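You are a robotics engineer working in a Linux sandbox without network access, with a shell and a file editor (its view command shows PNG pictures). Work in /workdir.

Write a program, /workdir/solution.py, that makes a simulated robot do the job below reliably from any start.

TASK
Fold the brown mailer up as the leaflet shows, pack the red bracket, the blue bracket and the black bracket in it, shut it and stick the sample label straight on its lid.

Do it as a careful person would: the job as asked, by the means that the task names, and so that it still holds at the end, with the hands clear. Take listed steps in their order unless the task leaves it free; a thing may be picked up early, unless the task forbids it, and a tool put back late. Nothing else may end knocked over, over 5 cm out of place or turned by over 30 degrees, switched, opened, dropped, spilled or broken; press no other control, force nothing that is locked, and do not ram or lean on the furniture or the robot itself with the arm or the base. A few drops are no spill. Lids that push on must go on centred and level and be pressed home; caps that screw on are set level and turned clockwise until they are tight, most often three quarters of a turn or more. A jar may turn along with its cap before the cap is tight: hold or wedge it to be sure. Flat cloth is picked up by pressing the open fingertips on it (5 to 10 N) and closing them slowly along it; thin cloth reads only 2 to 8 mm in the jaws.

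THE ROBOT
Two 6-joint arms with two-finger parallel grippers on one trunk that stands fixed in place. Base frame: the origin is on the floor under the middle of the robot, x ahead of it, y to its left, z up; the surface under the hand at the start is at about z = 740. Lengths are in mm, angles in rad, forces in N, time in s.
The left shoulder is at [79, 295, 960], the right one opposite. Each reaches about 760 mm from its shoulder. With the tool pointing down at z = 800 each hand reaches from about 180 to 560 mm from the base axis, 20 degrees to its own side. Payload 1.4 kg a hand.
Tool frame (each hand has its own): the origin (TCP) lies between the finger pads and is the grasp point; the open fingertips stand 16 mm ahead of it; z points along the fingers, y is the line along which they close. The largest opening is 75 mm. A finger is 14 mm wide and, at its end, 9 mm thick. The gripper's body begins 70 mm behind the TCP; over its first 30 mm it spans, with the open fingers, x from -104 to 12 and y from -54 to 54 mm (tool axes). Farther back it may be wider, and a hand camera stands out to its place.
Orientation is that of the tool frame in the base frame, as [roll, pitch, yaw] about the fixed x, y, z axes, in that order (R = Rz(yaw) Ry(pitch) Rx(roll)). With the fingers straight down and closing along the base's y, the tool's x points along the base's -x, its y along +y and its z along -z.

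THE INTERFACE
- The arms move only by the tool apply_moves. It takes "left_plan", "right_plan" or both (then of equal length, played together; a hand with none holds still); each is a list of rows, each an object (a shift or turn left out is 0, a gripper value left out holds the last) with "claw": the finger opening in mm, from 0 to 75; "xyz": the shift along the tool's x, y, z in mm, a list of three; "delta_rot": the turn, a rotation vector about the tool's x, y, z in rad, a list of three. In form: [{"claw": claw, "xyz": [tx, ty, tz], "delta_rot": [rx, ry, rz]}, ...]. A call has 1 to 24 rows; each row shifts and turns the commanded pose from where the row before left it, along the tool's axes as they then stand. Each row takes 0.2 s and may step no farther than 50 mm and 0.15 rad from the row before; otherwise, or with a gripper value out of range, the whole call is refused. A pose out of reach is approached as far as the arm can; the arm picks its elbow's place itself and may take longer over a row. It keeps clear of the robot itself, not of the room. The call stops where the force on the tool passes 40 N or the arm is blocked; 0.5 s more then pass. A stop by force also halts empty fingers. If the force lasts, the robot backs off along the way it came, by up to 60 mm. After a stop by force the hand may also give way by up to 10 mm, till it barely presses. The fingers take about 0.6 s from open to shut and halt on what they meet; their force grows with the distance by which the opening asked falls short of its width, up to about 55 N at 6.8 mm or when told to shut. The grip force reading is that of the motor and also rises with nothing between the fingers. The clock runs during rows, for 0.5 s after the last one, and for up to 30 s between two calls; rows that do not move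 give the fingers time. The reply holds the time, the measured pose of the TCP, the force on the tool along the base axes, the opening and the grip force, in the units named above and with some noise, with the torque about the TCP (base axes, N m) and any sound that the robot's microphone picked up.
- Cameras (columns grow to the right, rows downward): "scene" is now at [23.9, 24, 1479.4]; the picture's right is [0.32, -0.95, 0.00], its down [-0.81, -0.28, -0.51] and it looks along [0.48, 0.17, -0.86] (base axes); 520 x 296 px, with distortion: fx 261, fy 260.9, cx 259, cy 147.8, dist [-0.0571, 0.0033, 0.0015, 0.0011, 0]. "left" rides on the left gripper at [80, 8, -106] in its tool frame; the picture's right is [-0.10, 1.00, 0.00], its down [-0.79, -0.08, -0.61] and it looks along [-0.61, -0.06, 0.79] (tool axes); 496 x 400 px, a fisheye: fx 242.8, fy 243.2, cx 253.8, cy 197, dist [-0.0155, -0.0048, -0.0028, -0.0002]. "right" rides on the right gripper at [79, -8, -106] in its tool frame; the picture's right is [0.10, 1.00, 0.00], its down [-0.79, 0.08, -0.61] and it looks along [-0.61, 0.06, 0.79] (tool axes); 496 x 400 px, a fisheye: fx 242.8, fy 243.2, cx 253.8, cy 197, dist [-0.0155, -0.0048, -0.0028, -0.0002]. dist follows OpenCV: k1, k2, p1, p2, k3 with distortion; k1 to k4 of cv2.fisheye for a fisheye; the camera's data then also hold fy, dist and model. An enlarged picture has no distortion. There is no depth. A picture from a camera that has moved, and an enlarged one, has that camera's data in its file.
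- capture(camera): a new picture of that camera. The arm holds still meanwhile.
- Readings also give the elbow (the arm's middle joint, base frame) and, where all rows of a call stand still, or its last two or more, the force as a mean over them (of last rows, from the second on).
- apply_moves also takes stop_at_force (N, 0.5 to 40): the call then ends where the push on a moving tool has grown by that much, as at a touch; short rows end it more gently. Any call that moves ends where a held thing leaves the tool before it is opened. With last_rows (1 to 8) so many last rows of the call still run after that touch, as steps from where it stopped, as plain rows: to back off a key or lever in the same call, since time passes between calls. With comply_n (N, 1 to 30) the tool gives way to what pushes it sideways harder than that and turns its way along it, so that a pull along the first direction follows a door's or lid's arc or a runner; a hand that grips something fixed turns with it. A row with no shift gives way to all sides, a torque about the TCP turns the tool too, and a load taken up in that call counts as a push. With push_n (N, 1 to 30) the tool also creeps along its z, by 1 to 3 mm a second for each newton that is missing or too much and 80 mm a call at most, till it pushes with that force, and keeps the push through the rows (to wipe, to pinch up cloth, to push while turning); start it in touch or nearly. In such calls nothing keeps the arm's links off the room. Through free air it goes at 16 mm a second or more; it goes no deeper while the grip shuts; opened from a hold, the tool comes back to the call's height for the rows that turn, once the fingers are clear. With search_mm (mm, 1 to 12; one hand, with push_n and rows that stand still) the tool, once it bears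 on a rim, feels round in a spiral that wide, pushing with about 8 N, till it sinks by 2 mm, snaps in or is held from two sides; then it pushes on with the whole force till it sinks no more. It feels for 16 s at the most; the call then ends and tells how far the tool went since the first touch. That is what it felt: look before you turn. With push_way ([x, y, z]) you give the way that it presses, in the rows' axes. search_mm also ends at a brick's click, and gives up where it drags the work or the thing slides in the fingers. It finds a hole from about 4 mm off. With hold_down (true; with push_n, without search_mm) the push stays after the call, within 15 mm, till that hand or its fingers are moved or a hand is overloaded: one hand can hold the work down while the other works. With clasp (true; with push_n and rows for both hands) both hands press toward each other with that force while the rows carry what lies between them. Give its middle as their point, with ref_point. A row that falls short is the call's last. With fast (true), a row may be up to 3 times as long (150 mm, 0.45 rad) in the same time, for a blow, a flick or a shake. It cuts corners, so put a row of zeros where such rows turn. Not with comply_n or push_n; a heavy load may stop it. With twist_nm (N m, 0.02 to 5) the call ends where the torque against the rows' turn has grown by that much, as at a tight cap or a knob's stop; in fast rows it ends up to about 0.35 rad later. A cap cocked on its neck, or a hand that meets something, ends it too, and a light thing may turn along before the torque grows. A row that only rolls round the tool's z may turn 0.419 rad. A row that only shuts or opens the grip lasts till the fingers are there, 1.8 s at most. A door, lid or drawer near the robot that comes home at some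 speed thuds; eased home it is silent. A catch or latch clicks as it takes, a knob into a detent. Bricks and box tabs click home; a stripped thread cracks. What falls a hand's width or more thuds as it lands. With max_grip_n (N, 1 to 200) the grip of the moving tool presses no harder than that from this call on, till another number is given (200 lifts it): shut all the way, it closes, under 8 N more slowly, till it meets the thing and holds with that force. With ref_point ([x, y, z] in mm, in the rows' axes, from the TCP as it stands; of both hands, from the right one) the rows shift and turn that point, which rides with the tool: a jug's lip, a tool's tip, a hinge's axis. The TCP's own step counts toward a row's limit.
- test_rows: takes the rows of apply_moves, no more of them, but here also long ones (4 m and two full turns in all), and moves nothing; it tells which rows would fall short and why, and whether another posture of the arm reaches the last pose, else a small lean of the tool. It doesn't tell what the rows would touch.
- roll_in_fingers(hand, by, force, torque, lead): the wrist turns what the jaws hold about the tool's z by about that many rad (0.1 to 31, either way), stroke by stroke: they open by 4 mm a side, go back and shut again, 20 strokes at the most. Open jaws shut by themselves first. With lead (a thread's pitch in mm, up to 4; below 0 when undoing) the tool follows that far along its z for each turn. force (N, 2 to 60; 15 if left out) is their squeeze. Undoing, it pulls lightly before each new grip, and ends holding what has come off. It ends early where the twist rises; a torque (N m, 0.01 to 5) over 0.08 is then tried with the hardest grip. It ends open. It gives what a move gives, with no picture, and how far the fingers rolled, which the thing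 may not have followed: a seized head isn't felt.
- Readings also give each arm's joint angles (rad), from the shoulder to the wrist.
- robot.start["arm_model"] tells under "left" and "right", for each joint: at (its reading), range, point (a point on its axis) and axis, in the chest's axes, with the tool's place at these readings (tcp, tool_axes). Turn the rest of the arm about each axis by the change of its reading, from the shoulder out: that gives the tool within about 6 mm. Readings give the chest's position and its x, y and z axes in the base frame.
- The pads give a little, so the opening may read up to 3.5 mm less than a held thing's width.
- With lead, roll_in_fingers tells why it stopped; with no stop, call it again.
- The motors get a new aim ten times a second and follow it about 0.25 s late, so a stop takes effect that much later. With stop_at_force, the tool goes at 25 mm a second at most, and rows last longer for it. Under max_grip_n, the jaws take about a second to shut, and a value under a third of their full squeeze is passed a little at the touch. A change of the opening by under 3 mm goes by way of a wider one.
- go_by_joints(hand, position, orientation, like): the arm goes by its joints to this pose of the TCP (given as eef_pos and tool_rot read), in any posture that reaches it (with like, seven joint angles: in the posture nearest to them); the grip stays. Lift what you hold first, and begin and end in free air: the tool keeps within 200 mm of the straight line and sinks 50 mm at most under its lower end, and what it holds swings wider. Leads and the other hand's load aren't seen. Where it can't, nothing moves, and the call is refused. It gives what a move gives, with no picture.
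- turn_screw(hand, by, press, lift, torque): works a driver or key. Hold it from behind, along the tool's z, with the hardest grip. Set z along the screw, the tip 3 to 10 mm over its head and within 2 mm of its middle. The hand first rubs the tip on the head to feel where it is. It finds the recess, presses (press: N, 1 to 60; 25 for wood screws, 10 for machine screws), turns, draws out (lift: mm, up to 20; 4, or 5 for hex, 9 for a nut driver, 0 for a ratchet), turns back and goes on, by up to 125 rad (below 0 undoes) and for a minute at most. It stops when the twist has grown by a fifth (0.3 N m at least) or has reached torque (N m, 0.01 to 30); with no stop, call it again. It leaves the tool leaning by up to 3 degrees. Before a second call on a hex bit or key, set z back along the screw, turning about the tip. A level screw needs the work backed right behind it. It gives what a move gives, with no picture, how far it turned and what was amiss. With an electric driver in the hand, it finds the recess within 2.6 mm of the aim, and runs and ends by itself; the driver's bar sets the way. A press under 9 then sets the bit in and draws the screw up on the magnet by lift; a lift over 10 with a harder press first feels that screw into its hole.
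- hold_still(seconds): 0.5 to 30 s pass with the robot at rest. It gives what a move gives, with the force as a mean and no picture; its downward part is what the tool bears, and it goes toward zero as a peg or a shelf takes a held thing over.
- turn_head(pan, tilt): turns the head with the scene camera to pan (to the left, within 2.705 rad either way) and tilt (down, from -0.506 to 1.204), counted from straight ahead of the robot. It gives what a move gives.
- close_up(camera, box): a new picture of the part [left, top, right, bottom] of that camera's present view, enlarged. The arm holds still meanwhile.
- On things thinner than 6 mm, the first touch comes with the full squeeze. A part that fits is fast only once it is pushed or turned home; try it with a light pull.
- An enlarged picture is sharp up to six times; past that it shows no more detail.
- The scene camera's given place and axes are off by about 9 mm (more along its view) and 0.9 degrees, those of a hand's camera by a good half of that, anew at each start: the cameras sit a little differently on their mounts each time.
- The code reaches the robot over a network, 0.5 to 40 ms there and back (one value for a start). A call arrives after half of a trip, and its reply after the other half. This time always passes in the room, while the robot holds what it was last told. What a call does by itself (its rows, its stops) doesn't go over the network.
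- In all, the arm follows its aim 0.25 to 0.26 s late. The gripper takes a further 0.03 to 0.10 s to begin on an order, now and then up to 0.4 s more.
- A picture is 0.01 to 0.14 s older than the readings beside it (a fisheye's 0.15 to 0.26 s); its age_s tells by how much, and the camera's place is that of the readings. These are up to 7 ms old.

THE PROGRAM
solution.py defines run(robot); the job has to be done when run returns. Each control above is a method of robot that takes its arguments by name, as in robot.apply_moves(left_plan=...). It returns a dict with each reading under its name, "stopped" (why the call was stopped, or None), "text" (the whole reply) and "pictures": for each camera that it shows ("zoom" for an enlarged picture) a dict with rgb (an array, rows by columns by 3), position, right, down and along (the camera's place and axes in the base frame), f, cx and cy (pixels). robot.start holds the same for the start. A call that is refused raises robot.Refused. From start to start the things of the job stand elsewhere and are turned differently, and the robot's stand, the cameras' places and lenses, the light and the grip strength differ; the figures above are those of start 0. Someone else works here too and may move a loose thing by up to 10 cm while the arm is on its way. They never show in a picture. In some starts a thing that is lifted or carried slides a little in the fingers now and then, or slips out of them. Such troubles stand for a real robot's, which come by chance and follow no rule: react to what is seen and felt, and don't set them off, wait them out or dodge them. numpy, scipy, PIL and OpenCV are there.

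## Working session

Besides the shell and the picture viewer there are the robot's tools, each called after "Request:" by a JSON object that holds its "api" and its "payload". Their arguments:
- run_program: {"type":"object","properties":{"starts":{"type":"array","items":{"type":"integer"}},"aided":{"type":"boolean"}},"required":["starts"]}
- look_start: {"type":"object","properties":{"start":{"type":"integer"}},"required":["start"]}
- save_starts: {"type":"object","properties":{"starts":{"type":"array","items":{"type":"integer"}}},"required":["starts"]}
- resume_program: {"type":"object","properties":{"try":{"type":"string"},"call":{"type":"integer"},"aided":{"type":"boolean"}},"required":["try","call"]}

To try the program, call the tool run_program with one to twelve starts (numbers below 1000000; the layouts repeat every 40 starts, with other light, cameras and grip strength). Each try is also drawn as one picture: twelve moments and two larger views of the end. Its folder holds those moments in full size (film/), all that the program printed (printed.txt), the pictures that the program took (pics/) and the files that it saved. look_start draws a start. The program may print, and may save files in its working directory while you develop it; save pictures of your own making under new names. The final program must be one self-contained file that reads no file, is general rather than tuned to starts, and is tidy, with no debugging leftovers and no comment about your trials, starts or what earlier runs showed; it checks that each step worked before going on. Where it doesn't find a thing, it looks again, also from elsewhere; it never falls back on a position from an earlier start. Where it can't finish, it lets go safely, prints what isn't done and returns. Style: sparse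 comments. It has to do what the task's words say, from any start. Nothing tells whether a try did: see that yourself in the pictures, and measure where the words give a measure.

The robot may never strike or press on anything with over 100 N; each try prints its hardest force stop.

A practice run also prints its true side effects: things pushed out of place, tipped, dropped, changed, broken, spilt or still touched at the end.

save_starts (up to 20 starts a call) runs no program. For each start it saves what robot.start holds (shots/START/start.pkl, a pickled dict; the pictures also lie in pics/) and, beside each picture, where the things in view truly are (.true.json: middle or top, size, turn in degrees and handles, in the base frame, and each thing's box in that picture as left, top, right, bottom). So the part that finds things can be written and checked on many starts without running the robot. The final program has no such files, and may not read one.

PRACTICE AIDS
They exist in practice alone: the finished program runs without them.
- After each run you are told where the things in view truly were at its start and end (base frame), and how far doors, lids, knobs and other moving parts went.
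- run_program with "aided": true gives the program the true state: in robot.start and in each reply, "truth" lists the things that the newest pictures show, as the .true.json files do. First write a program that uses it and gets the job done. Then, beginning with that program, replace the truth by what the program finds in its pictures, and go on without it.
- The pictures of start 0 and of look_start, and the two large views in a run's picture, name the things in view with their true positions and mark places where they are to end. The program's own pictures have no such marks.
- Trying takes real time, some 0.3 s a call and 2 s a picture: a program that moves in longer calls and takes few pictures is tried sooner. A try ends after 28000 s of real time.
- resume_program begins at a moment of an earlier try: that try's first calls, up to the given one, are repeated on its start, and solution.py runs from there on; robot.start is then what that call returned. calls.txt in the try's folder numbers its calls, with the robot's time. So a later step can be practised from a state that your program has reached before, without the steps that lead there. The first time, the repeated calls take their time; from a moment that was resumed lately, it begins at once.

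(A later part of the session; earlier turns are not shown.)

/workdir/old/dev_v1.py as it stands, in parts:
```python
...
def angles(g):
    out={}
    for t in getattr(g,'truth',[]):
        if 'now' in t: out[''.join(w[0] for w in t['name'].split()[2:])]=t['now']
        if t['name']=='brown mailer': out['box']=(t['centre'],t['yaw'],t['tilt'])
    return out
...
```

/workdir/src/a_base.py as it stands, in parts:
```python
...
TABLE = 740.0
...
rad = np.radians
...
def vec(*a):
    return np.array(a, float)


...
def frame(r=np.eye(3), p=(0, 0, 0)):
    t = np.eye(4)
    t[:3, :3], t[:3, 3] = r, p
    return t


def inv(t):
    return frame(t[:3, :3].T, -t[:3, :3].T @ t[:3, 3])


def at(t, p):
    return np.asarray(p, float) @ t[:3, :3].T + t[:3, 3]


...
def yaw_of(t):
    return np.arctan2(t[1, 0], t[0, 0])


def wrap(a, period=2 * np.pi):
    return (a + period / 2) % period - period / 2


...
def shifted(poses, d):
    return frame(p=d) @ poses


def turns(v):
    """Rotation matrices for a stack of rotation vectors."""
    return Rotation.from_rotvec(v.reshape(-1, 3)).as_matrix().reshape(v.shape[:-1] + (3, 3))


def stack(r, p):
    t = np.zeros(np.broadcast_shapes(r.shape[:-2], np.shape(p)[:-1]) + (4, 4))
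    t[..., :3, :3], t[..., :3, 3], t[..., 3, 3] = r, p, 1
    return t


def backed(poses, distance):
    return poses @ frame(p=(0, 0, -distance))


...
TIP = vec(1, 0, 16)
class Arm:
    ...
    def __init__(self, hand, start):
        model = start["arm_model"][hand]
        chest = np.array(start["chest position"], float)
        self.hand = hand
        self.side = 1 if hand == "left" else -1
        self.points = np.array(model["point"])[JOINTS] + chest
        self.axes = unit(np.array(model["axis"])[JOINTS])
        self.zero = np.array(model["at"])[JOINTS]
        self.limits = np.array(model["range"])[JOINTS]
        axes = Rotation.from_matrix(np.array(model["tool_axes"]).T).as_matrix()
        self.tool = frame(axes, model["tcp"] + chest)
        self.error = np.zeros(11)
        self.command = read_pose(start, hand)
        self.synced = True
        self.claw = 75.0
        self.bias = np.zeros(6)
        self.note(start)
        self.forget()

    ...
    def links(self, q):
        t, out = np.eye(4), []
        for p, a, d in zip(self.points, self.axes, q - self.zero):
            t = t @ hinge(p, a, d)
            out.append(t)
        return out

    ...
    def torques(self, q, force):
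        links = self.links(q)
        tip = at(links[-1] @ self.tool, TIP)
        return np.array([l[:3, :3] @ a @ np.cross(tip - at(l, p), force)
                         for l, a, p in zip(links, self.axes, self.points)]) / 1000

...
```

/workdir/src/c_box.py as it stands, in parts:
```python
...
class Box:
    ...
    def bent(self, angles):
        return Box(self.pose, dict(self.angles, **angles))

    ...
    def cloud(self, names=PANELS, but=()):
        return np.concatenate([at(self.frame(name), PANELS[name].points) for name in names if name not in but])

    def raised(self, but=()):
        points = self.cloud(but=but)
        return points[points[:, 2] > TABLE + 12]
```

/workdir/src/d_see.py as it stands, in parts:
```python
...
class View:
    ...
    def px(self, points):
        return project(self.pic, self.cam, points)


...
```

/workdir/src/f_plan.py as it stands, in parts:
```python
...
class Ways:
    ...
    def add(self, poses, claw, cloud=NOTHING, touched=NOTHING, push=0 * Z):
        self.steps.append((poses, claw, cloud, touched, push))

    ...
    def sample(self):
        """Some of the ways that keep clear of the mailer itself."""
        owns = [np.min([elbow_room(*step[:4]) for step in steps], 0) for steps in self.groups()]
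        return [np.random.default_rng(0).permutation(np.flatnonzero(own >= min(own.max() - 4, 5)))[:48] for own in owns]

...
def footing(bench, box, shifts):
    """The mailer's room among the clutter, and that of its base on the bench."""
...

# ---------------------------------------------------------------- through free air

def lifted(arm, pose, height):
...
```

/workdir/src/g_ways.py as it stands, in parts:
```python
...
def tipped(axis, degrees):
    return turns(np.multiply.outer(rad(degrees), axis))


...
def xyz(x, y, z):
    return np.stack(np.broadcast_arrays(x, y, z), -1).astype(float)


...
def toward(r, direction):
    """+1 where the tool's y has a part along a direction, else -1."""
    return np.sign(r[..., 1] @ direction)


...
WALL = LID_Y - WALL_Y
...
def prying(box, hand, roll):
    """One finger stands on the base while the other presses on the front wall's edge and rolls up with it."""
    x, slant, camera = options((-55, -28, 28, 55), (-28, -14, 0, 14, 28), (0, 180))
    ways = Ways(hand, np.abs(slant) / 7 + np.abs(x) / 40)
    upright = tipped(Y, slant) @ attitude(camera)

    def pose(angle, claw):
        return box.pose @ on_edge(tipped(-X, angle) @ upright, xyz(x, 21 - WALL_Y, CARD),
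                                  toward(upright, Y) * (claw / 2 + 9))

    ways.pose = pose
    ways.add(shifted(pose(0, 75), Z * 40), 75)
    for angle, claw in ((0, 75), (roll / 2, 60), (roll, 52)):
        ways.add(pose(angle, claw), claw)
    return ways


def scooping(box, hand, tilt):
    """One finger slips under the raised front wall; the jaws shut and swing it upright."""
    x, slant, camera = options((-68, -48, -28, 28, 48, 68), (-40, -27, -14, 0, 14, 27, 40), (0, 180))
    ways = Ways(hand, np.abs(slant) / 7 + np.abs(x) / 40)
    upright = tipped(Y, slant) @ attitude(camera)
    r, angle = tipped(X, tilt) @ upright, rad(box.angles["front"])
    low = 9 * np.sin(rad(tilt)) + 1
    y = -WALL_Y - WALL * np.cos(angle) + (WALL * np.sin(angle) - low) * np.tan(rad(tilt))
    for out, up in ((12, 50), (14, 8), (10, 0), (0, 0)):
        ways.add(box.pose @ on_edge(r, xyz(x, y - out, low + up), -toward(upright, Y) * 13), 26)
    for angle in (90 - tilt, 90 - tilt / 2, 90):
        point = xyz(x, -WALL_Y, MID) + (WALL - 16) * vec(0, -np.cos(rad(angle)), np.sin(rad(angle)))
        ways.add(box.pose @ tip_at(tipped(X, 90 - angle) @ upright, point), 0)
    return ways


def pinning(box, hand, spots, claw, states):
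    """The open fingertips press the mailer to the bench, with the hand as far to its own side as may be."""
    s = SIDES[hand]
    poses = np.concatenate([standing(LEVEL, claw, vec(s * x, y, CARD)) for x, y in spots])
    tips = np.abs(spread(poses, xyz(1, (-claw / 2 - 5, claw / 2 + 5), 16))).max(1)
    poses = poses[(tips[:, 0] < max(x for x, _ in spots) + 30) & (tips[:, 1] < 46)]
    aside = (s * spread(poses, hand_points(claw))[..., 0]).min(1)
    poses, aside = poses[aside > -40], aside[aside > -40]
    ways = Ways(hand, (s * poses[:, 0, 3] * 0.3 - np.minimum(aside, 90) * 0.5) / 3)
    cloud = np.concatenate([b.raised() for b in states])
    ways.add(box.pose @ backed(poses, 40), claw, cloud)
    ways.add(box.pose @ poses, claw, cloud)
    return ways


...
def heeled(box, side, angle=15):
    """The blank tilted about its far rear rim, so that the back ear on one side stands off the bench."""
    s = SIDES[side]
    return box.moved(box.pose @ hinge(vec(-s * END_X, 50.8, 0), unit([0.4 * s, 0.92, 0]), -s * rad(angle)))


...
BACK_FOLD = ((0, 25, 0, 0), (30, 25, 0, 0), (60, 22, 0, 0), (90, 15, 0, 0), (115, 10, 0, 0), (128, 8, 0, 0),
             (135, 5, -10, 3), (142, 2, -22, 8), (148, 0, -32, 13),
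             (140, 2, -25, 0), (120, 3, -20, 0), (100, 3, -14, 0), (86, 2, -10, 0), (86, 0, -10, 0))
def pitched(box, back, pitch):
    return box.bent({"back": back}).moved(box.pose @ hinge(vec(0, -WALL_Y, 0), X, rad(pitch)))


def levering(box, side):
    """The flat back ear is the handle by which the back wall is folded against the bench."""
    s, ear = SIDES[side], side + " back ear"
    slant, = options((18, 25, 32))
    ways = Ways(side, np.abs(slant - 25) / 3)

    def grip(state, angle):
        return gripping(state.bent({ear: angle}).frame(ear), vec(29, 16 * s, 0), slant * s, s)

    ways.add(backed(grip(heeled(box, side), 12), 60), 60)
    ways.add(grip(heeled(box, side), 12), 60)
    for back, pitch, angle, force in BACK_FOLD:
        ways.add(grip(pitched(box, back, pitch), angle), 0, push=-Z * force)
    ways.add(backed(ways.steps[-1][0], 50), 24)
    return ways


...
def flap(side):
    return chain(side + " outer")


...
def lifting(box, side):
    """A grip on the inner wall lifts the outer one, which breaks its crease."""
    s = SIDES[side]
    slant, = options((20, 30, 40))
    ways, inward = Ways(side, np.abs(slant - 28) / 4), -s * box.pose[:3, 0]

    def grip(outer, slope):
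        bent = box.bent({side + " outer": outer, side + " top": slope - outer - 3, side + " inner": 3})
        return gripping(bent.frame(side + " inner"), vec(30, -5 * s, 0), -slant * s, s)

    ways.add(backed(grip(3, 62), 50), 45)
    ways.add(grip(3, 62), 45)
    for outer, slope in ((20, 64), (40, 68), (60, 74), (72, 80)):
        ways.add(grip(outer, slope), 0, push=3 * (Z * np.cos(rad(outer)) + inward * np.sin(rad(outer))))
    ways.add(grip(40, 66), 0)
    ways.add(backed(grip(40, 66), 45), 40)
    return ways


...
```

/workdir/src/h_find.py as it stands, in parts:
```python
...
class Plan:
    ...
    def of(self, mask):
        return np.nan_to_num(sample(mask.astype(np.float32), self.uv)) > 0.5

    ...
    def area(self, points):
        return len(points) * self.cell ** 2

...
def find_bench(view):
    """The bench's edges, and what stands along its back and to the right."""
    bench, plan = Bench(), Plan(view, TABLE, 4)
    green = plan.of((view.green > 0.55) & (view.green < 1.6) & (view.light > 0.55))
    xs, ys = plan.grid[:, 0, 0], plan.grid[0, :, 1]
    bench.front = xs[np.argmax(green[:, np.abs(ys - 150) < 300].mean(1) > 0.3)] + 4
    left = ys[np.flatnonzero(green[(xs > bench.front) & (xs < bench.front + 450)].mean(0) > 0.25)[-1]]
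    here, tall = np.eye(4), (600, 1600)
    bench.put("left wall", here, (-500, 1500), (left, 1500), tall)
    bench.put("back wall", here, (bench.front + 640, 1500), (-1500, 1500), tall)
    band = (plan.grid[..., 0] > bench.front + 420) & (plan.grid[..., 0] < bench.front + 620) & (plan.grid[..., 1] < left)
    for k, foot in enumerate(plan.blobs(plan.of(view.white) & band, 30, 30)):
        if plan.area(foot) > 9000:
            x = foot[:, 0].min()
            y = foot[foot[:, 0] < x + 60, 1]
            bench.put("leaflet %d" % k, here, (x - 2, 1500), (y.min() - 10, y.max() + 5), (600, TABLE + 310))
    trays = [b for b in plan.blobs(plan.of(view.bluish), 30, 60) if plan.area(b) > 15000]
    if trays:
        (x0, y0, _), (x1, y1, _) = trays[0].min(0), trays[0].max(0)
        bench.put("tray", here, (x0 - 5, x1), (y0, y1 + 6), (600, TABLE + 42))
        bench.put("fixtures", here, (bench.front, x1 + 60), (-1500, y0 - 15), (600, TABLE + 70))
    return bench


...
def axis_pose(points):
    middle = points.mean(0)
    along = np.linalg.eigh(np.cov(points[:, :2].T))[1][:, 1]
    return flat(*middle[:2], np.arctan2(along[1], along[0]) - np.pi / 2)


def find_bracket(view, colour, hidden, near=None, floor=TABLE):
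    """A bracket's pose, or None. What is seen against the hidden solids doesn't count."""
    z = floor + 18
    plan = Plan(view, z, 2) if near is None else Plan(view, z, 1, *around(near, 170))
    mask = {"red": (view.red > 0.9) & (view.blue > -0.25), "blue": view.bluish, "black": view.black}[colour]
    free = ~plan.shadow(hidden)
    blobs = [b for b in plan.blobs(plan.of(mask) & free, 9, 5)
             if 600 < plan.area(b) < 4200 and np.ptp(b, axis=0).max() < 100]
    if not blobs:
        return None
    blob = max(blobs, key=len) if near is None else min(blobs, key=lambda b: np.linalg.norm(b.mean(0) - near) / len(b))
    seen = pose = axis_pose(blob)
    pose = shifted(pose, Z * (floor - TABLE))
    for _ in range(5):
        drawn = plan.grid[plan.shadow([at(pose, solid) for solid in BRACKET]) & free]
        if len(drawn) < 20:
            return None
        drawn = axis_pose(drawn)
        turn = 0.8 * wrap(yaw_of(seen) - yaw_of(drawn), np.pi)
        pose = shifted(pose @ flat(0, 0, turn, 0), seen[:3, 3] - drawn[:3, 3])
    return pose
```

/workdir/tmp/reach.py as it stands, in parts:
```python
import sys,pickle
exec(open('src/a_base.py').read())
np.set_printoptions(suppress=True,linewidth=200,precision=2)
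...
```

View /workdir/tmp/m.png

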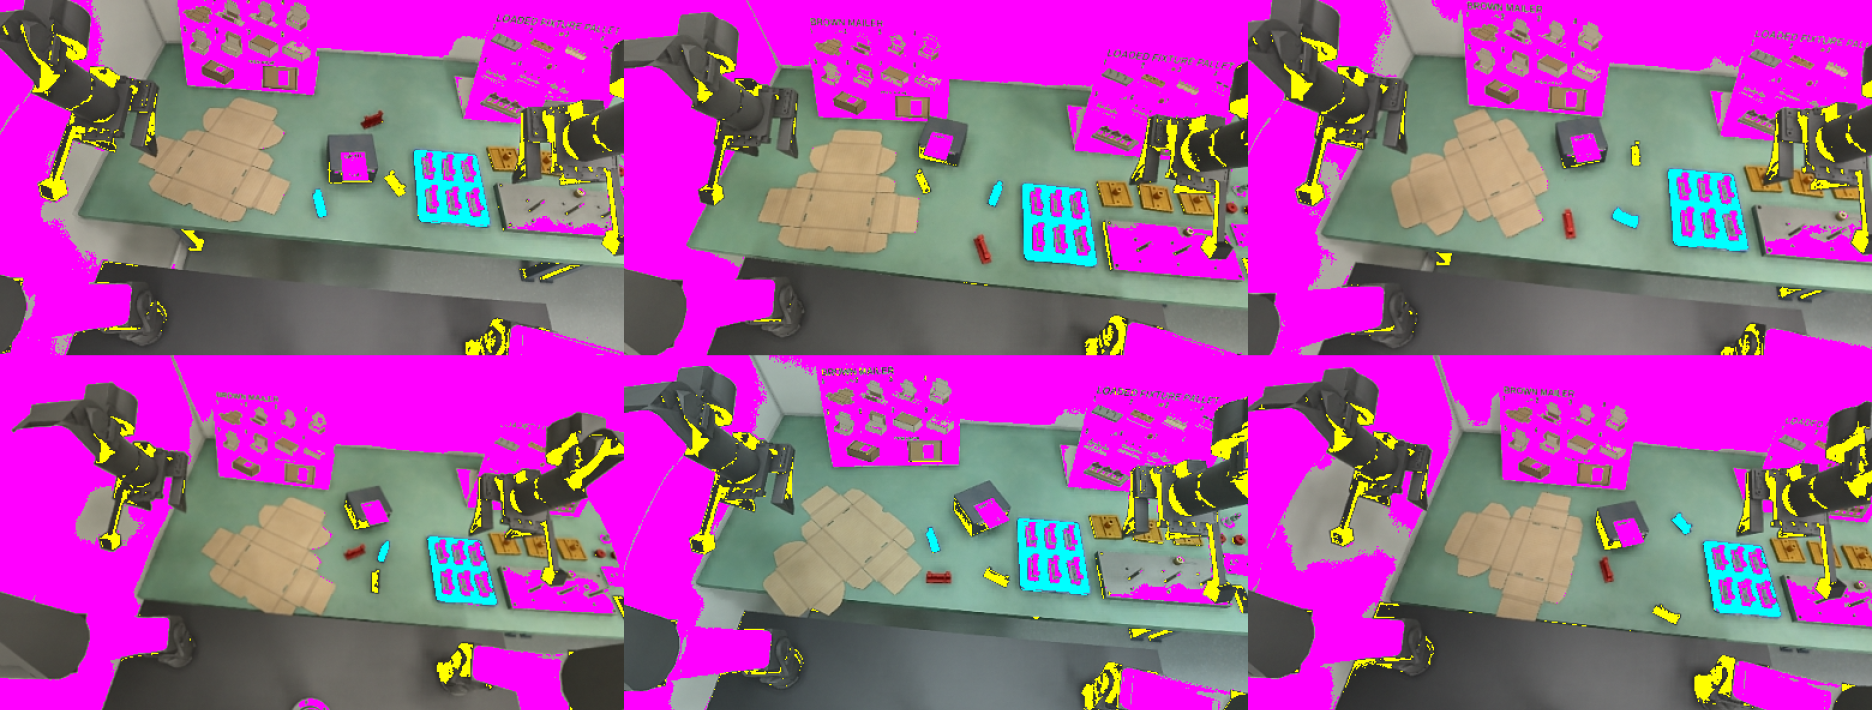

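```bash
cd /workdir && python3 - <<'E'
s=open('src/h_find.py').read()
s=s.replace("plan.blobs(plan.of(view.white) & band, 30, 30)","plan.blobs(plan.of(view.white) & band, 130, 30)")
s=s.replace("plan.blobs(plan.of(view.bluish), 30, 60)","plan.blobs(plan.of(view.bluish), 0, 0)").replace("if plan.area(b) > 15000]","if plan.area(b) > 9000]")
s=s.replace("""    blobs = [b for b in plan.blobs(plan.of(mask) & free, 9, 5)
             if 600 < plan.area(b) < 4200 and np.ptp(b, axis=0).max() < 100]
""","""    ground = ((view.green if floor == TABLE else view.card) > 0.5) & (view.light > 0.3)
    ring = tipped(Z, np.arange(0, 360, 15))[:, 0] * (30, 50, 0)
    blobs = [b for b in plan.blobs(plan.of(mask) & free, 9, 5)
             if 600 < plan.area(b) < 4200 and np.ptp(b, axis=0).max() < 100
             and np.nan_to_num(sample(ground * 1.0, view.px(at(shifted(axis_pose(b), Z * (z - TABLE)), ring)))).mean() > 0.45]
""")
open('src/h_find.py','w').write(s)

s=open('src/a_base.py').read()
s=s.replace("tip = at(links[-1] @ self.tool, TIP)","tip = at(links[-1] @ self.tool, self.contact)")
s=s.replace("        self.claw = 75.0\n","        self.claw, self.contact = 75.0, TIP\n")
open('src/a_base.py','w').write(s)

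s=open('src/g_ways.py').read()
s=s.replace("""    ways.pose = pose
""","""    ways.pose, ways.heel = pose, xyz(1, toward(upright, Y) * 42, 16)
""")
s=s.replace("""    low = 9 * np.sin(rad(tilt)) + 1
""","""    low = max(9 * np.sin(rad(tilt)) + 1, WALL * np.sin(angle) - 22)
""").replace("-toward(upright, Y) * 13), 26)","-toward(upright, Y) * 15), 30)").replace("((12, 50), (14, 8), (10, 0), (0, 0))","((10, 50), (12, 8), (9, 0), (0, 0))")
s=s.replace("""def pinning(box, hand, spots, claw, states):""","""def pinning(box, hand, spots, claw, folds):""").replace("cloud = np.concatenate([b.raised() for b in states])","cloud = np.concatenate([box.bent(angles).raised() for angles in [{}] + folds])")
s=s.replace("""    ways.add(backed(grip(heeled(box, side), 12), 60), 60)
    ways.add(grip(heeled(box, side), 12), 60)
    for back, pitch, angle, force in BACK_FOLD:
        ways.add(grip(pitched(box, back, pitch), angle), 0, push=-Z * force)
""","""    first = grip(heeled(box, side), 12) if box.angles["back"] < 30 else grip(box, box.angles[ear])
    ways.add(backed(first, 60), 60)
    ways.add(first, 60)
    for back, pitch, angle, force in BACK_FOLD:
        if back > box.angles["back"] - 5:
            ways.add(grip(pitched(box, back, pitch), angle), 0, push=-Z * force)
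""")
s=s.replace("""    ways.add(backed(grip(3, 62), 50), 45)
    ways.add(grip(3, 62), 45)
    for outer, slope in ((20, 64), (40, 68), (60, 74), (72, 80)):
        ways.add(""","""    start, slope = box.angles[side + " outer"], np.clip(sum(box.angles[name] for name in flap(side)), 50, 80)
    ways.add(backed(grip(start, slope), 50), 45)
    ways.add(grip(start, slope), 45)
    for outer, slope in ((max(20, start), 64), (max(40, start), 68), (60, 74), (72, 80)):
        ways.add(""")
open('src/g_ways.py','w').write(s)

s=open('src/f_plan.py').read()
s=s.replace("""# ---------------------------------------------------------------- through free air
""","""def slide(bench, box, place):
    \"\"\"Poses along which the mailer can be slid to a place, and the room lacking on them.\"\"\"
    middle = frame(p=at(inv(box.pose), box.cloud().mean(0)) * (1, 1, 0))
    start, end = (vec(*(t @ middle)[:2, 3], 200 * (wrap(yaw_of(t) + 1) - 1)) for t in (box.pose, place))
    rng, best = np.random.default_rng(0), (-np.inf,)
    for attempt in range(300):
        vias = [start + (end - start) * s + rng.normal(size=3) * 70 for s in np.sort(rng.random(min(attempt, 1 + attempt % 2)))]
        stations = [start] + vias + [end]
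        line = np.concatenate([[start]] + [np.linspace(a, b, 2 + int(np.linalg.norm(b - a) / 22))[1:]
                                           for a, b in zip(stations, stations[1:])])
        poses = stack(turns(line[:, 2:] / 200 * Z), xyz(line[:, 0], line[:, 1], TABLE)) @ inv(middle)
        free = footing(bench, box, poses @ inv(box.pose))
        steps = np.arange(len(free))
        room = (free - np.min([free[0] + steps - 2, free[-1] + steps[::-1] - 2, 0 * steps + 8], 0)).min()
        best = max(best, (min(room, 0) - len(poses) / 20, poses, room), key=lambda b: b[0])
        if best[2] >= 0 and (attempt == 0 or attempt > 60):
            break
    return best[1:]


# ---------------------------------------------------------------- through free air
""")
open('src/f_plan.py','w').write(s)
E
python3 tmp/v2.py | grep -v '^   [rb][el][du]'
```

```text
0 286.0 {'left wall': [-500, 640, 1500, 1500], 'leaflet 0': [724, -610, 1500, -403], 'leaflet 1': [772, 58, 1500, 517], 'tray': [361, -420, 590, -230]}
  label 1 -1.1  4.8 -0.8 [' 0.6  3.3 -0.8', ' 1.4  3.5  0.3']
   black -1.6  0.1  9.3 ['-1.0 -1.5  4.0', '-1.1 -1.4  4.1'] 0.12 -0.02 0.04
1 206.0 {'left wall': [-500, 688, 1500, 1500], 'leaflet 0': [632, -610, 1500, -351], 'leaflet 1': [628, 26, 1500, 481], 'tray': [269, -368, 494, -182]}
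  label 1 -3.3  2.6  2.8 ['-2.1  2.9 -0.7', '-1.7  2.2 -0.3']
   black -2.1 -2.2  4.3 ['-1.0 -1.8  3.2', '-1.3 -2.0  3.0'] 0.15 0.08 0.21
3 254.0 {'left wall': [-500, 636, 1500, 1500], 'leaflet 0': [676, -610, 1500, -407], 'leaflet 1': [708, -66, 1500, 385], 'tray': [309, -424, 538, -234]}
  label 1  0.1  4.4  2.3 [' 0.9  3.6  0.4', ' 0.8  3.2  0.2']
   black  1.8  7.2  4.9 [' 0.5  1.7  3.6', ' 0.6  1.9  3.6'] 0.14 0.07 0.22
11 198.0 {'left wall': [-500, 540, 1500, 1500], 'leaflet 0': [620, -610, 1500, -507], 'leaflet 1': [648, -18, 1500, 433], 'tray': [257, -524, 482, -334]}
  label 1 -1.3  5.5 -1.0 ['-0.7  4.4  0.8', '-1.4  4.3  1.5']
   black  3.0  1.8  5.0 ['   NONE   ', ' 1.5  1.3  3.0'] 0.17 0.08 0.30
19 242.0 {'left wall': [-500, 692, 1500, 1500], 'leaflet 0': [668, -610, 1500, -347], 'leaflet 1': [680, -6, 1500, 453], 'tray': [305, -368, 534, -178]}
  label 1  0.5  2.9  0.3 [' 1.3  2.2  0.0', ' 0.7  1.6 -0.3']
   black -1.3  1.7  9.1 ['   NONE   ', '-1.0  0.5  5.6'] -0.02 0.08 0.16
39 198.0 {'left wall': [-500, 496, 1500, 1500], 'leaflet 0': [652, -162, 1500, 297], 'tray': [261, -568, 486, -378]}
  label 1 -0.2  1.5 -2.1 [' 0.2  1.3  0.6', ' 0.1  0.7 -2.1']
   black  3.0 -2.6 -0.2 ['   NONE   ', ' 1.9 -1.6 -1.5'] 0.10 0.09 0.20
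```

```bash
cd /workdir && ls && wc -l src/*.py && cat src/a_base.py src/b_rig.py
```

```text
build.py
exp
keep
mont.py
old
pics
runs
shots
solution.py
src
start0
tmp
  274 src/a_base.py
  137 src/b_rig.py
  108 src/c_box.py
  147 src/d_see.py
  138 src/e_cal.py
  321 src/f_plan.py
  427 src/g_ways.py
  131 src/h_find.py
 1683 total
import re
from functools import cached_property
from itertools import product

import cv2
import numpy as np
from scipy.ndimage import map_coordinates
from scipy.optimize import least_squares
from scipy.spatial import ConvexHull
from scipy.spatial.transform import Rotation

TABLE = 740.0
HANDS = ("left", "right")
X, Y, Z = np.eye(3)
rad = np.radians


class Failed(Exception):
    pass


def other(hand):
    return HANDS[hand == "left"]


def vec(*a):
    return np.array(a, float)


def unit(v):
    v = np.asarray(v, float)
    return v / np.linalg.norm(v, axis=-1, keepdims=True)


def dot(a, b):
    return (a * b).sum(-1)


def rot(v):
    x, y, z = v
    a = (x * x + y * y + z * z) ** 0.5
    if a < 1e-12:
        return np.eye(3)
    k = np.array([[0, -z, y], [z, 0, -x], [-y, x, 0]]) / a
    return np.eye(3) + np.sin(a) * k + (1 - np.cos(a)) * k @ k


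def rotvec(r):
    return Rotation.from_matrix(r).as_rotvec()


def frame(r=np.eye(3), p=(0, 0, 0)):
    t = np.eye(4)
    t[:3, :3], t[:3, 3] = r, p
    return t


def inv(t):
    return frame(t[:3, :3].T, -t[:3, :3].T @ t[:3, 3])


def at(t, p):
    return np.asarray(p, float) @ t[:3, :3].T + t[:3, 3]


def nudge(x):
    return frame(rot(x[3:6]), x[:3])


def hinge(point, axis, angle):
    r = rot(np.asarray(axis, float) * angle)
    return frame(r, point - r @ point)


def flat(x, y, yaw, z=TABLE):
    return frame(rot(Z * yaw), (x, y, z))


def yaw_of(t):
    return np.arctan2(t[1, 0], t[0, 0])


def wrap(a, period=2 * np.pi):
    return (a + period / 2) % period - period / 2


def blend(a, b, s):
    turn = rot(s * rotvec(b[:3, :3] @ a[:3, :3].T))
    return frame(turn @ a[:3, :3], (1 - s) * a[:3, 3] + s * b[:3, 3])


def gap(a, b):
    return np.linalg.norm(a[:3, 3] - b[:3, 3]), np.linalg.norm(rotvec(a[:3, :3].T @ b[:3, :3]))


def shifted(poses, d):
    return frame(p=d) @ poses


def turns(v):
    """Rotation matrices for a stack of rotation vectors."""
    return Rotation.from_rotvec(v.reshape(-1, 3)).as_matrix().reshape(v.shape[:-1] + (3, 3))


def stack(r, p):
    t = np.zeros(np.broadcast_shapes(r.shape[:-2], np.shape(p)[:-1]) + (4, 4))
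    t[..., :3, :3], t[..., :3, 3], t[..., 3, 3] = r, p, 1
    return t


def backed(poses, distance):
    return poses @ frame(p=(0, 0, -distance))


def read_pose(reply, hand):
    r = Rotation.from_euler("xyz", reply[hand + "_tool_rot"]).as_matrix()
    return frame(r, reply[hand + "_eef_pos"])


# ---------------------------------------------------------------- arms

WRIST = vec(-44, 0, -166.3)
JOINTS = [0, 1, 3, 4, 5, 6]
MASSES = vec(0, 1.4, 1.0, 0.45, 0.4, 0.7)
GIVE = vec(0, 0.00075, 0.0003, 0.0055, 0.007, 0)  # unread bending, rad per N m
SOFT = 1 / vec(80, 80, 80, 10.5, 10, 10)  # the motors' yield, rad per N m
DRAG = vec(2.5, 7, 4, 4, 6, 4.5) / 1000  # how far friction makes each joint trail, rad
CROOK = np.arctan2(60, 245)
TIP = vec(1, 0, 16)


class Arm:
    """Kinematics. `error` holds the joints' offsets from their readings, then the shoulder's misplacement."""

    def __init__(self, hand, start):
        model = start["arm_model"][hand]
        chest = np.array(start["chest position"], float)
        self.hand = hand
        self.side = 1 if hand == "left" else -1
        self.points = np.array(model["point"])[JOINTS] + chest
        self.axes = unit(np.array(model["axis"])[JOINTS])
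        self.zero = np.array(model["at"])[JOINTS]
        self.limits = np.array(model["range"])[JOINTS]
        axes = Rotation.from_matrix(np.array(model["tool_axes"]).T).as_matrix()
        self.tool = frame(axes, model["tcp"] + chest)
        self.error = np.zeros(11)
        self.command = read_pose(start, hand)
        self.synced = True
        self.claw, self.contact = 75.0, TIP
        self.bias = np.zeros(6)
        self.note(start)
        self.forget()

    def forget(self):
        """Takes where the arm is for where it should be."""
        self.aim, self.want, self.trend, self.push = self.pose, self.q, np.zeros(6), np.zeros(3)

    def note(self, reply):
        self.q = np.array(reply[self.hand + "_joint angles"])[JOINTS]
        self.read = read_pose(reply, self.hand)
        self.force = np.array(reply[self.hand + "_wrist_force"])
        self.width, self.squeeze = reply[self.hand + "_width"], reply[self.hand + "_grip_force"]

    def links(self, q):
        t, out = np.eye(4), []
        for p, a, d in zip(self.points, self.axes, q - self.zero):
            t = t @ hinge(p, a, d)
            out.append(t)
        return out

    def fk(self, q):
        return self.links(q)[-1] @ self.tool

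    def sweep(self, q):
        """True tool poses, without sag, for a stack of joint readings."""
        t = self.shoulder(self.error)
        for p, a, d in zip(self.points, self.axes, (q + self.error[:6] - self.zero).T):
            r = turns(d[:, None] * a)
            t = t @ stack(r, p - r @ p)
        return t @ self.tool

    def ik(self, goal):
        """Joint angles for one pose or a stack of them; nan beyond reach."""
        x, y, z, p = np.moveaxis(goal[..., :3, :], -1, 0)
        wrist = p + WRIST[0] * x + WRIST[2] * z - self.points[0] * (1, 1, 0) - self.points[1] * Z
        bearing = np.arctan2(wrist[..., 1], wrist[..., 0])
        out = np.stack([np.cos(bearing), np.sin(bearing), 0 * bearing], -1)
        pitch = np.arctan2(dot(z, out), z[..., 2]) % (2 * np.pi)
        r, h = dot(wrist, out) - 20 - 74 * np.sin(pitch), wrist[..., 2] - 74 * np.cos(pitch)
        upper, fore = 264.0, np.hypot(60, 245)
        with np.errstate(invalid="ignore"):
            elbow = np.arccos((r * r + h * h - upper ** 2 - fore ** 2) / (2 * upper * fore))
        shoulder = np.arctan2(r, h) - np.arctan2(fore * np.sin(elbow), upper + fore * np.cos(elbow))
        across = np.cos(pitch)[..., None] * out - np.sin(pitch)[..., None] * Z
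        return np.stack([-self.side * bearing, shoulder, elbow + CROOK, pitch - shoulder - elbow - CROOK,
                         np.arccos(np.clip(-self.side * dot(z, np.cross(Z, out)), -1, 1)),
                         self.side * np.arctan2(dot(y, across), dot(x, across))], -1)

    def margin(self, q):
        return np.nan_to_num(np.minimum(q - self.limits[:, 0], self.limits[:, 1] - q).min(-1), nan=-1)

    def sag(self, q):
        links = self.links(q)
        p = np.array([at(l, p) for l, p in zip(links, self.points)])
        axes = np.array([l[:3, :3] @ a for l, a in zip(links, self.axes)])
        centres = np.array([p[0], (p[1] + p[2]) / 2, (p[2] + p[3]) / 2, p[4], p[5],
                            at(links[-1] @ self.tool, (-40, 0, -90))])
        moments = np.cumsum((MASSES[:, None] * centres)[::-1], 0)[::-1] - np.cumsum(MASSES[::-1])[::-1, None] * p
        return GIVE * 9.81e-3 * (moments[:, 0] * axes[:, 1] - moments[:, 1] * axes[:, 0])

    def shoulder(self, error):
        return frame(p=error[6:9]) @ hinge(self.points[0], (error[9], error[10], 0), 1)

    def truly(self, q, error=None, sag=None):
        error = self.error if error is None else error
        return self.shoulder(error) @ self.fk(q + error[:6] + (self.sag(q) if sag is None else sag))

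    def solve(self, goal):
        """Joint readings that put the tool truly at goal."""
        q = self.ik(inv(self.shoulder(self.error)) @ goal)
        return q - self.error[:6] - (self.sag(q) if q.ndim == 1 else 0)

    def torques(self, q, force):
        links = self.links(q)
        tip = at(links[-1] @ self.tool, self.contact)
        return np.array([l[:3, :3] @ a @ np.cross(tip - at(l, p), force)
                         for l, a, p in zip(links, self.axes, self.points)]) / 1000

    def order(self, goal, push):
        """The next pose to command so that the tool is at goal while its tips press with push (N)."""
        q = self.solve(goal)
        if self.margin(q) < 0:
            raise Failed("a pose is out of the %s arm's reach" % self.hand)
        self.trend = np.clip(self.trend + (q - self.want) / 0.004, -1, 1)
        self.aim, self.want, self.push = goal, q, push
        q = q + DRAG * self.trend - self.bias + (SOFT * self.torques(q, push) if push.any() else 0)
        return self.fk(np.clip(q, *self.limits.T))

    @property
    def pose(self):
        return self.truly(self.q)


# ---------------------------------------------------------------- cameras

def camera_pose(pic):
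    axes = np.column_stack([pic["right"], pic["down"], pic["along"]])
    return frame(Rotation.from_matrix(axes).as_matrix(), pic["position"])


def pixels(pic, q):
    x, y, z = q[..., 0], q[..., 1], q[..., 2]
    if pic.get("model") == "fisheye":
        r = np.hypot(x, y) + 1e-9
        th = np.arctan2(r, z)
        s = th * np.polyval(np.r_[pic["dist"][::-1], 1], th * th) / r
        u, v = x * s, y * s
    else:
        u, v = x / np.maximum(z, 1), y / np.maximum(z, 1)
        if pic.get("model") == "radial":
            k1, k2, p1, p2, k3 = pic["dist"]
            r2 = np.minimum(u * u + v * v, 3)
            s = 1 + r2 * (k1 + r2 * (k2 + r2 * k3))
            u, v = (u * s + 2 * p1 * u * v + p2 * (r2 + 2 * u * u),
                    v * s + p1 * (r2 + 2 * v * v) + 2 * p2 * u * v)
    return np.stack([pic["cx"] + pic["f"] * u, pic["cy"] + pic.get("fy", pic["f"]) * v], -1)


def project(pic, cam, points):
    return pixels(pic, at(inv(cam), points))


def sample(image, uv):
    return map_coordinates(image, [uv[..., 1], uv[..., 0]], order=1, cval=np.nan)


# ---------------------------------------------------------------- the robot

DOWN = np.diag([-1.0, 1.0, -1.0])


class Eye:
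    """What a camera's true mount (error[:6]) and lens (error[6:9]) have beyond the given ones."""

    def __init__(self, pic):
        self.pic = {k: v for k, v in pic.items() if k != "rgb"}
        self.tone = bench_tone(pic)
        self.nominal = np.eye(4)
        self.error = np.zeros(9)
        self.tips = [None, None]

    def corrected(self, pic, error=None):
        scale, du, dv = (self.error if error is None else error)[6:9]
        zoom = pic["f"] / self.pic["f"]
        return dict(pic, f=pic["f"] * (1 + scale), fy=pic.get("fy", pic["f"]) * (1 + scale),
                    cx=pic["cx"] + du * zoom, cy=pic["cy"] + dv * zoom)


class Rig:
    """Moves both hands along true poses and keeps track of what they were told."""

    def __init__(self, robot):
        self.robot = robot
        self.arms = {h: Arm(h, robot.start) for h in HANDS}
        self.last, self.clicks = robot.start, 0
        self.eyes = {name: Eye(pic) for name, pic in robot.start["pictures"].items()}
        for hand, arm in self.arms.items():
            self.eyes[hand].nominal = inv(arm.fk(arm.q)) @ camera_pose(robot.start["pictures"][hand])

    def __getitem__(self, hand):
        return self.arms[hand]

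    def call(self, name, **args):
        reply = getattr(self.robot, name)(**args)
        if "left_eef_pos" in reply:
            self.last = reply
            for arm in self.arms.values():
                arm.note(reply)
        self.clicks += sum(line.count("click") for line in reply["text"].splitlines() if line.startswith("heard"))
        return reply

    def wait(self, seconds):
        self.call("hold_still", seconds=seconds)

    def send(self, rows):
        """One call of rows, each a dict hand -> (commanded pose, opening)."""
        plans = {}
        for hand in rows[0]:
            arm = self[hand]
            plans[hand + "_plan"] = plan = []
            for pose, arm.claw in (row[hand] for row in rows):
                step = inv(arm.command) @ pose
                shift, turn = step[:3, 3].round(1), rotvec(step[:3, :3]).round(3)
                plan.append({"xyz": shift.tolist(), "delta_rot": turn.tolist(), "claw": float(np.clip(arm.claw, 0, 75))})
                arm.command = arm.command @ frame(rot(turn), shift)
        reply = self.call("apply_moves", **plans)
        for hand, arm in self.arms.items():
            if hand + " hand out of reach" in reply["text"]:
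                arm.synced = False
            if reply["stopped"]:
                arm.command = arm.read
        return reply

    def play(self, rows):
        """Plays rows, and takes them up again where card has merely slid out of the fingers."""
        holds = {hand: (arm.command, arm.claw) for hand, arm in self.arms.items()}
        slips = 0
        while rows:
            batch, here = [], {hand: self[hand].command for hand in rows[0]}
            for row in rows:
                count = int(max(max(np.divide(gap(here[h], row[h][0]), (49, 0.147))) for h in row)) + 1
                batch += [{h: (blend(here[h], row[h][0], (k + 1) / count), row[h][1]) for h in row} for k in range(count)]
                here = {h: row[h][0] for h in row}
            reply, rows = self.send(batch[:24]), batch[24:]
            why = reply["stopped"] or ("" if all(self[hand].synced for hand in here) else "a hand fell short")
            if "left the tool" in why and slips < 4:
                done = int(re.search(r"in row (\d+)", reply["text"])[1])
                rows, slips = [dict(holds, **row) for row in batch[done - 1:]], slips + 1
            elif why:
                for hand in self.arms if reply["stopped"] else here:
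                    self[hand].forget()
                raise Failed(why)

    def move(self, step=25.0, turn=0.12, rest=0, **ways):
        """ways: hand -> leg or legs; a leg is a true pose, or (pose, opening), or (pose, opening, push)."""
        ways = {h: w if isinstance(w, list) else [w] for h, w in ways.items()}
        rows, here = [], {h: (self[h].aim, self[h].claw, self[h].push) for h in ways}
        for k in range(max(map(len, ways.values()))):
            goals = {}
            for hand, way in ways.items():
                leg = way[min(k, len(way) - 1)]
                leg = leg if isinstance(leg, tuple) else (leg,)
                goals[hand] = leg + (None, here[hand][1], np.zeros(3))[len(leg):]
            count = int(np.ceil(max(max(*np.divide(gap(here[h][0], goals[h][0]), (step, turn)), 1,
                                        np.linalg.norm(goals[h][2] - here[h][2]) / 4) for h in ways)))
            for s in np.arange(1, count + 1) / count:
                rows.append({})
                for hand in ways:
                    (a, ca, fa), (b, cb, fb) = here[hand], goals[hand]
                    rows[-1][hand] = self[hand].order(blend(a, b, s), fa + s * (fb - fa)), ca + s * (cb - ca)
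            here = goals
        self.play(rows + rows[-1:] * rest)

    def settle(self, hand):
        """After a move through free air: allows for where the arm has come to rest."""
        arm = self[hand]
        arm.bias = np.clip(arm.bias + 0.8 * (arm.q - arm.want), -0.025, 0.025)

    def jump(self, hand, pose):
        arm = self[hand]
        q = arm.solve(pose)
        order = arm.fk(q)
        self.call("go_by_joints", hand=hand, position=order[:3, 3].tolist(),
                  orientation=Rotation.from_matrix(order[:3, :3]).as_euler("xyz").tolist(),
                  like=np.insert(q, 2, 0).tolist())
        arm.command, arm.synced, arm.bias = order, True, np.zeros(6)
        arm.forget()

    def grip(self, hand, claw, rest=1):
        self.play([{hand: (self[hand].command, claw)}] * (1 + rest))

    def look(self, camera, box=None):
        if box is None:
            pic = self.call("capture", camera=camera)["pictures"][camera]
        else:
            pic = self.call("close_up", camera=camera, box=[int(b) for b in box])["pictures"]["zoom"]
        eye = self.eyes[camera]
        base = camera_pose(pic) if camera == "scene" else self[camera].pose @ eye.nominal
        view = View(eye.corrected(pic), base @ nudge(eye.error), eye.tone)
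        view.raw, view.camera = pic, camera
        return view
```

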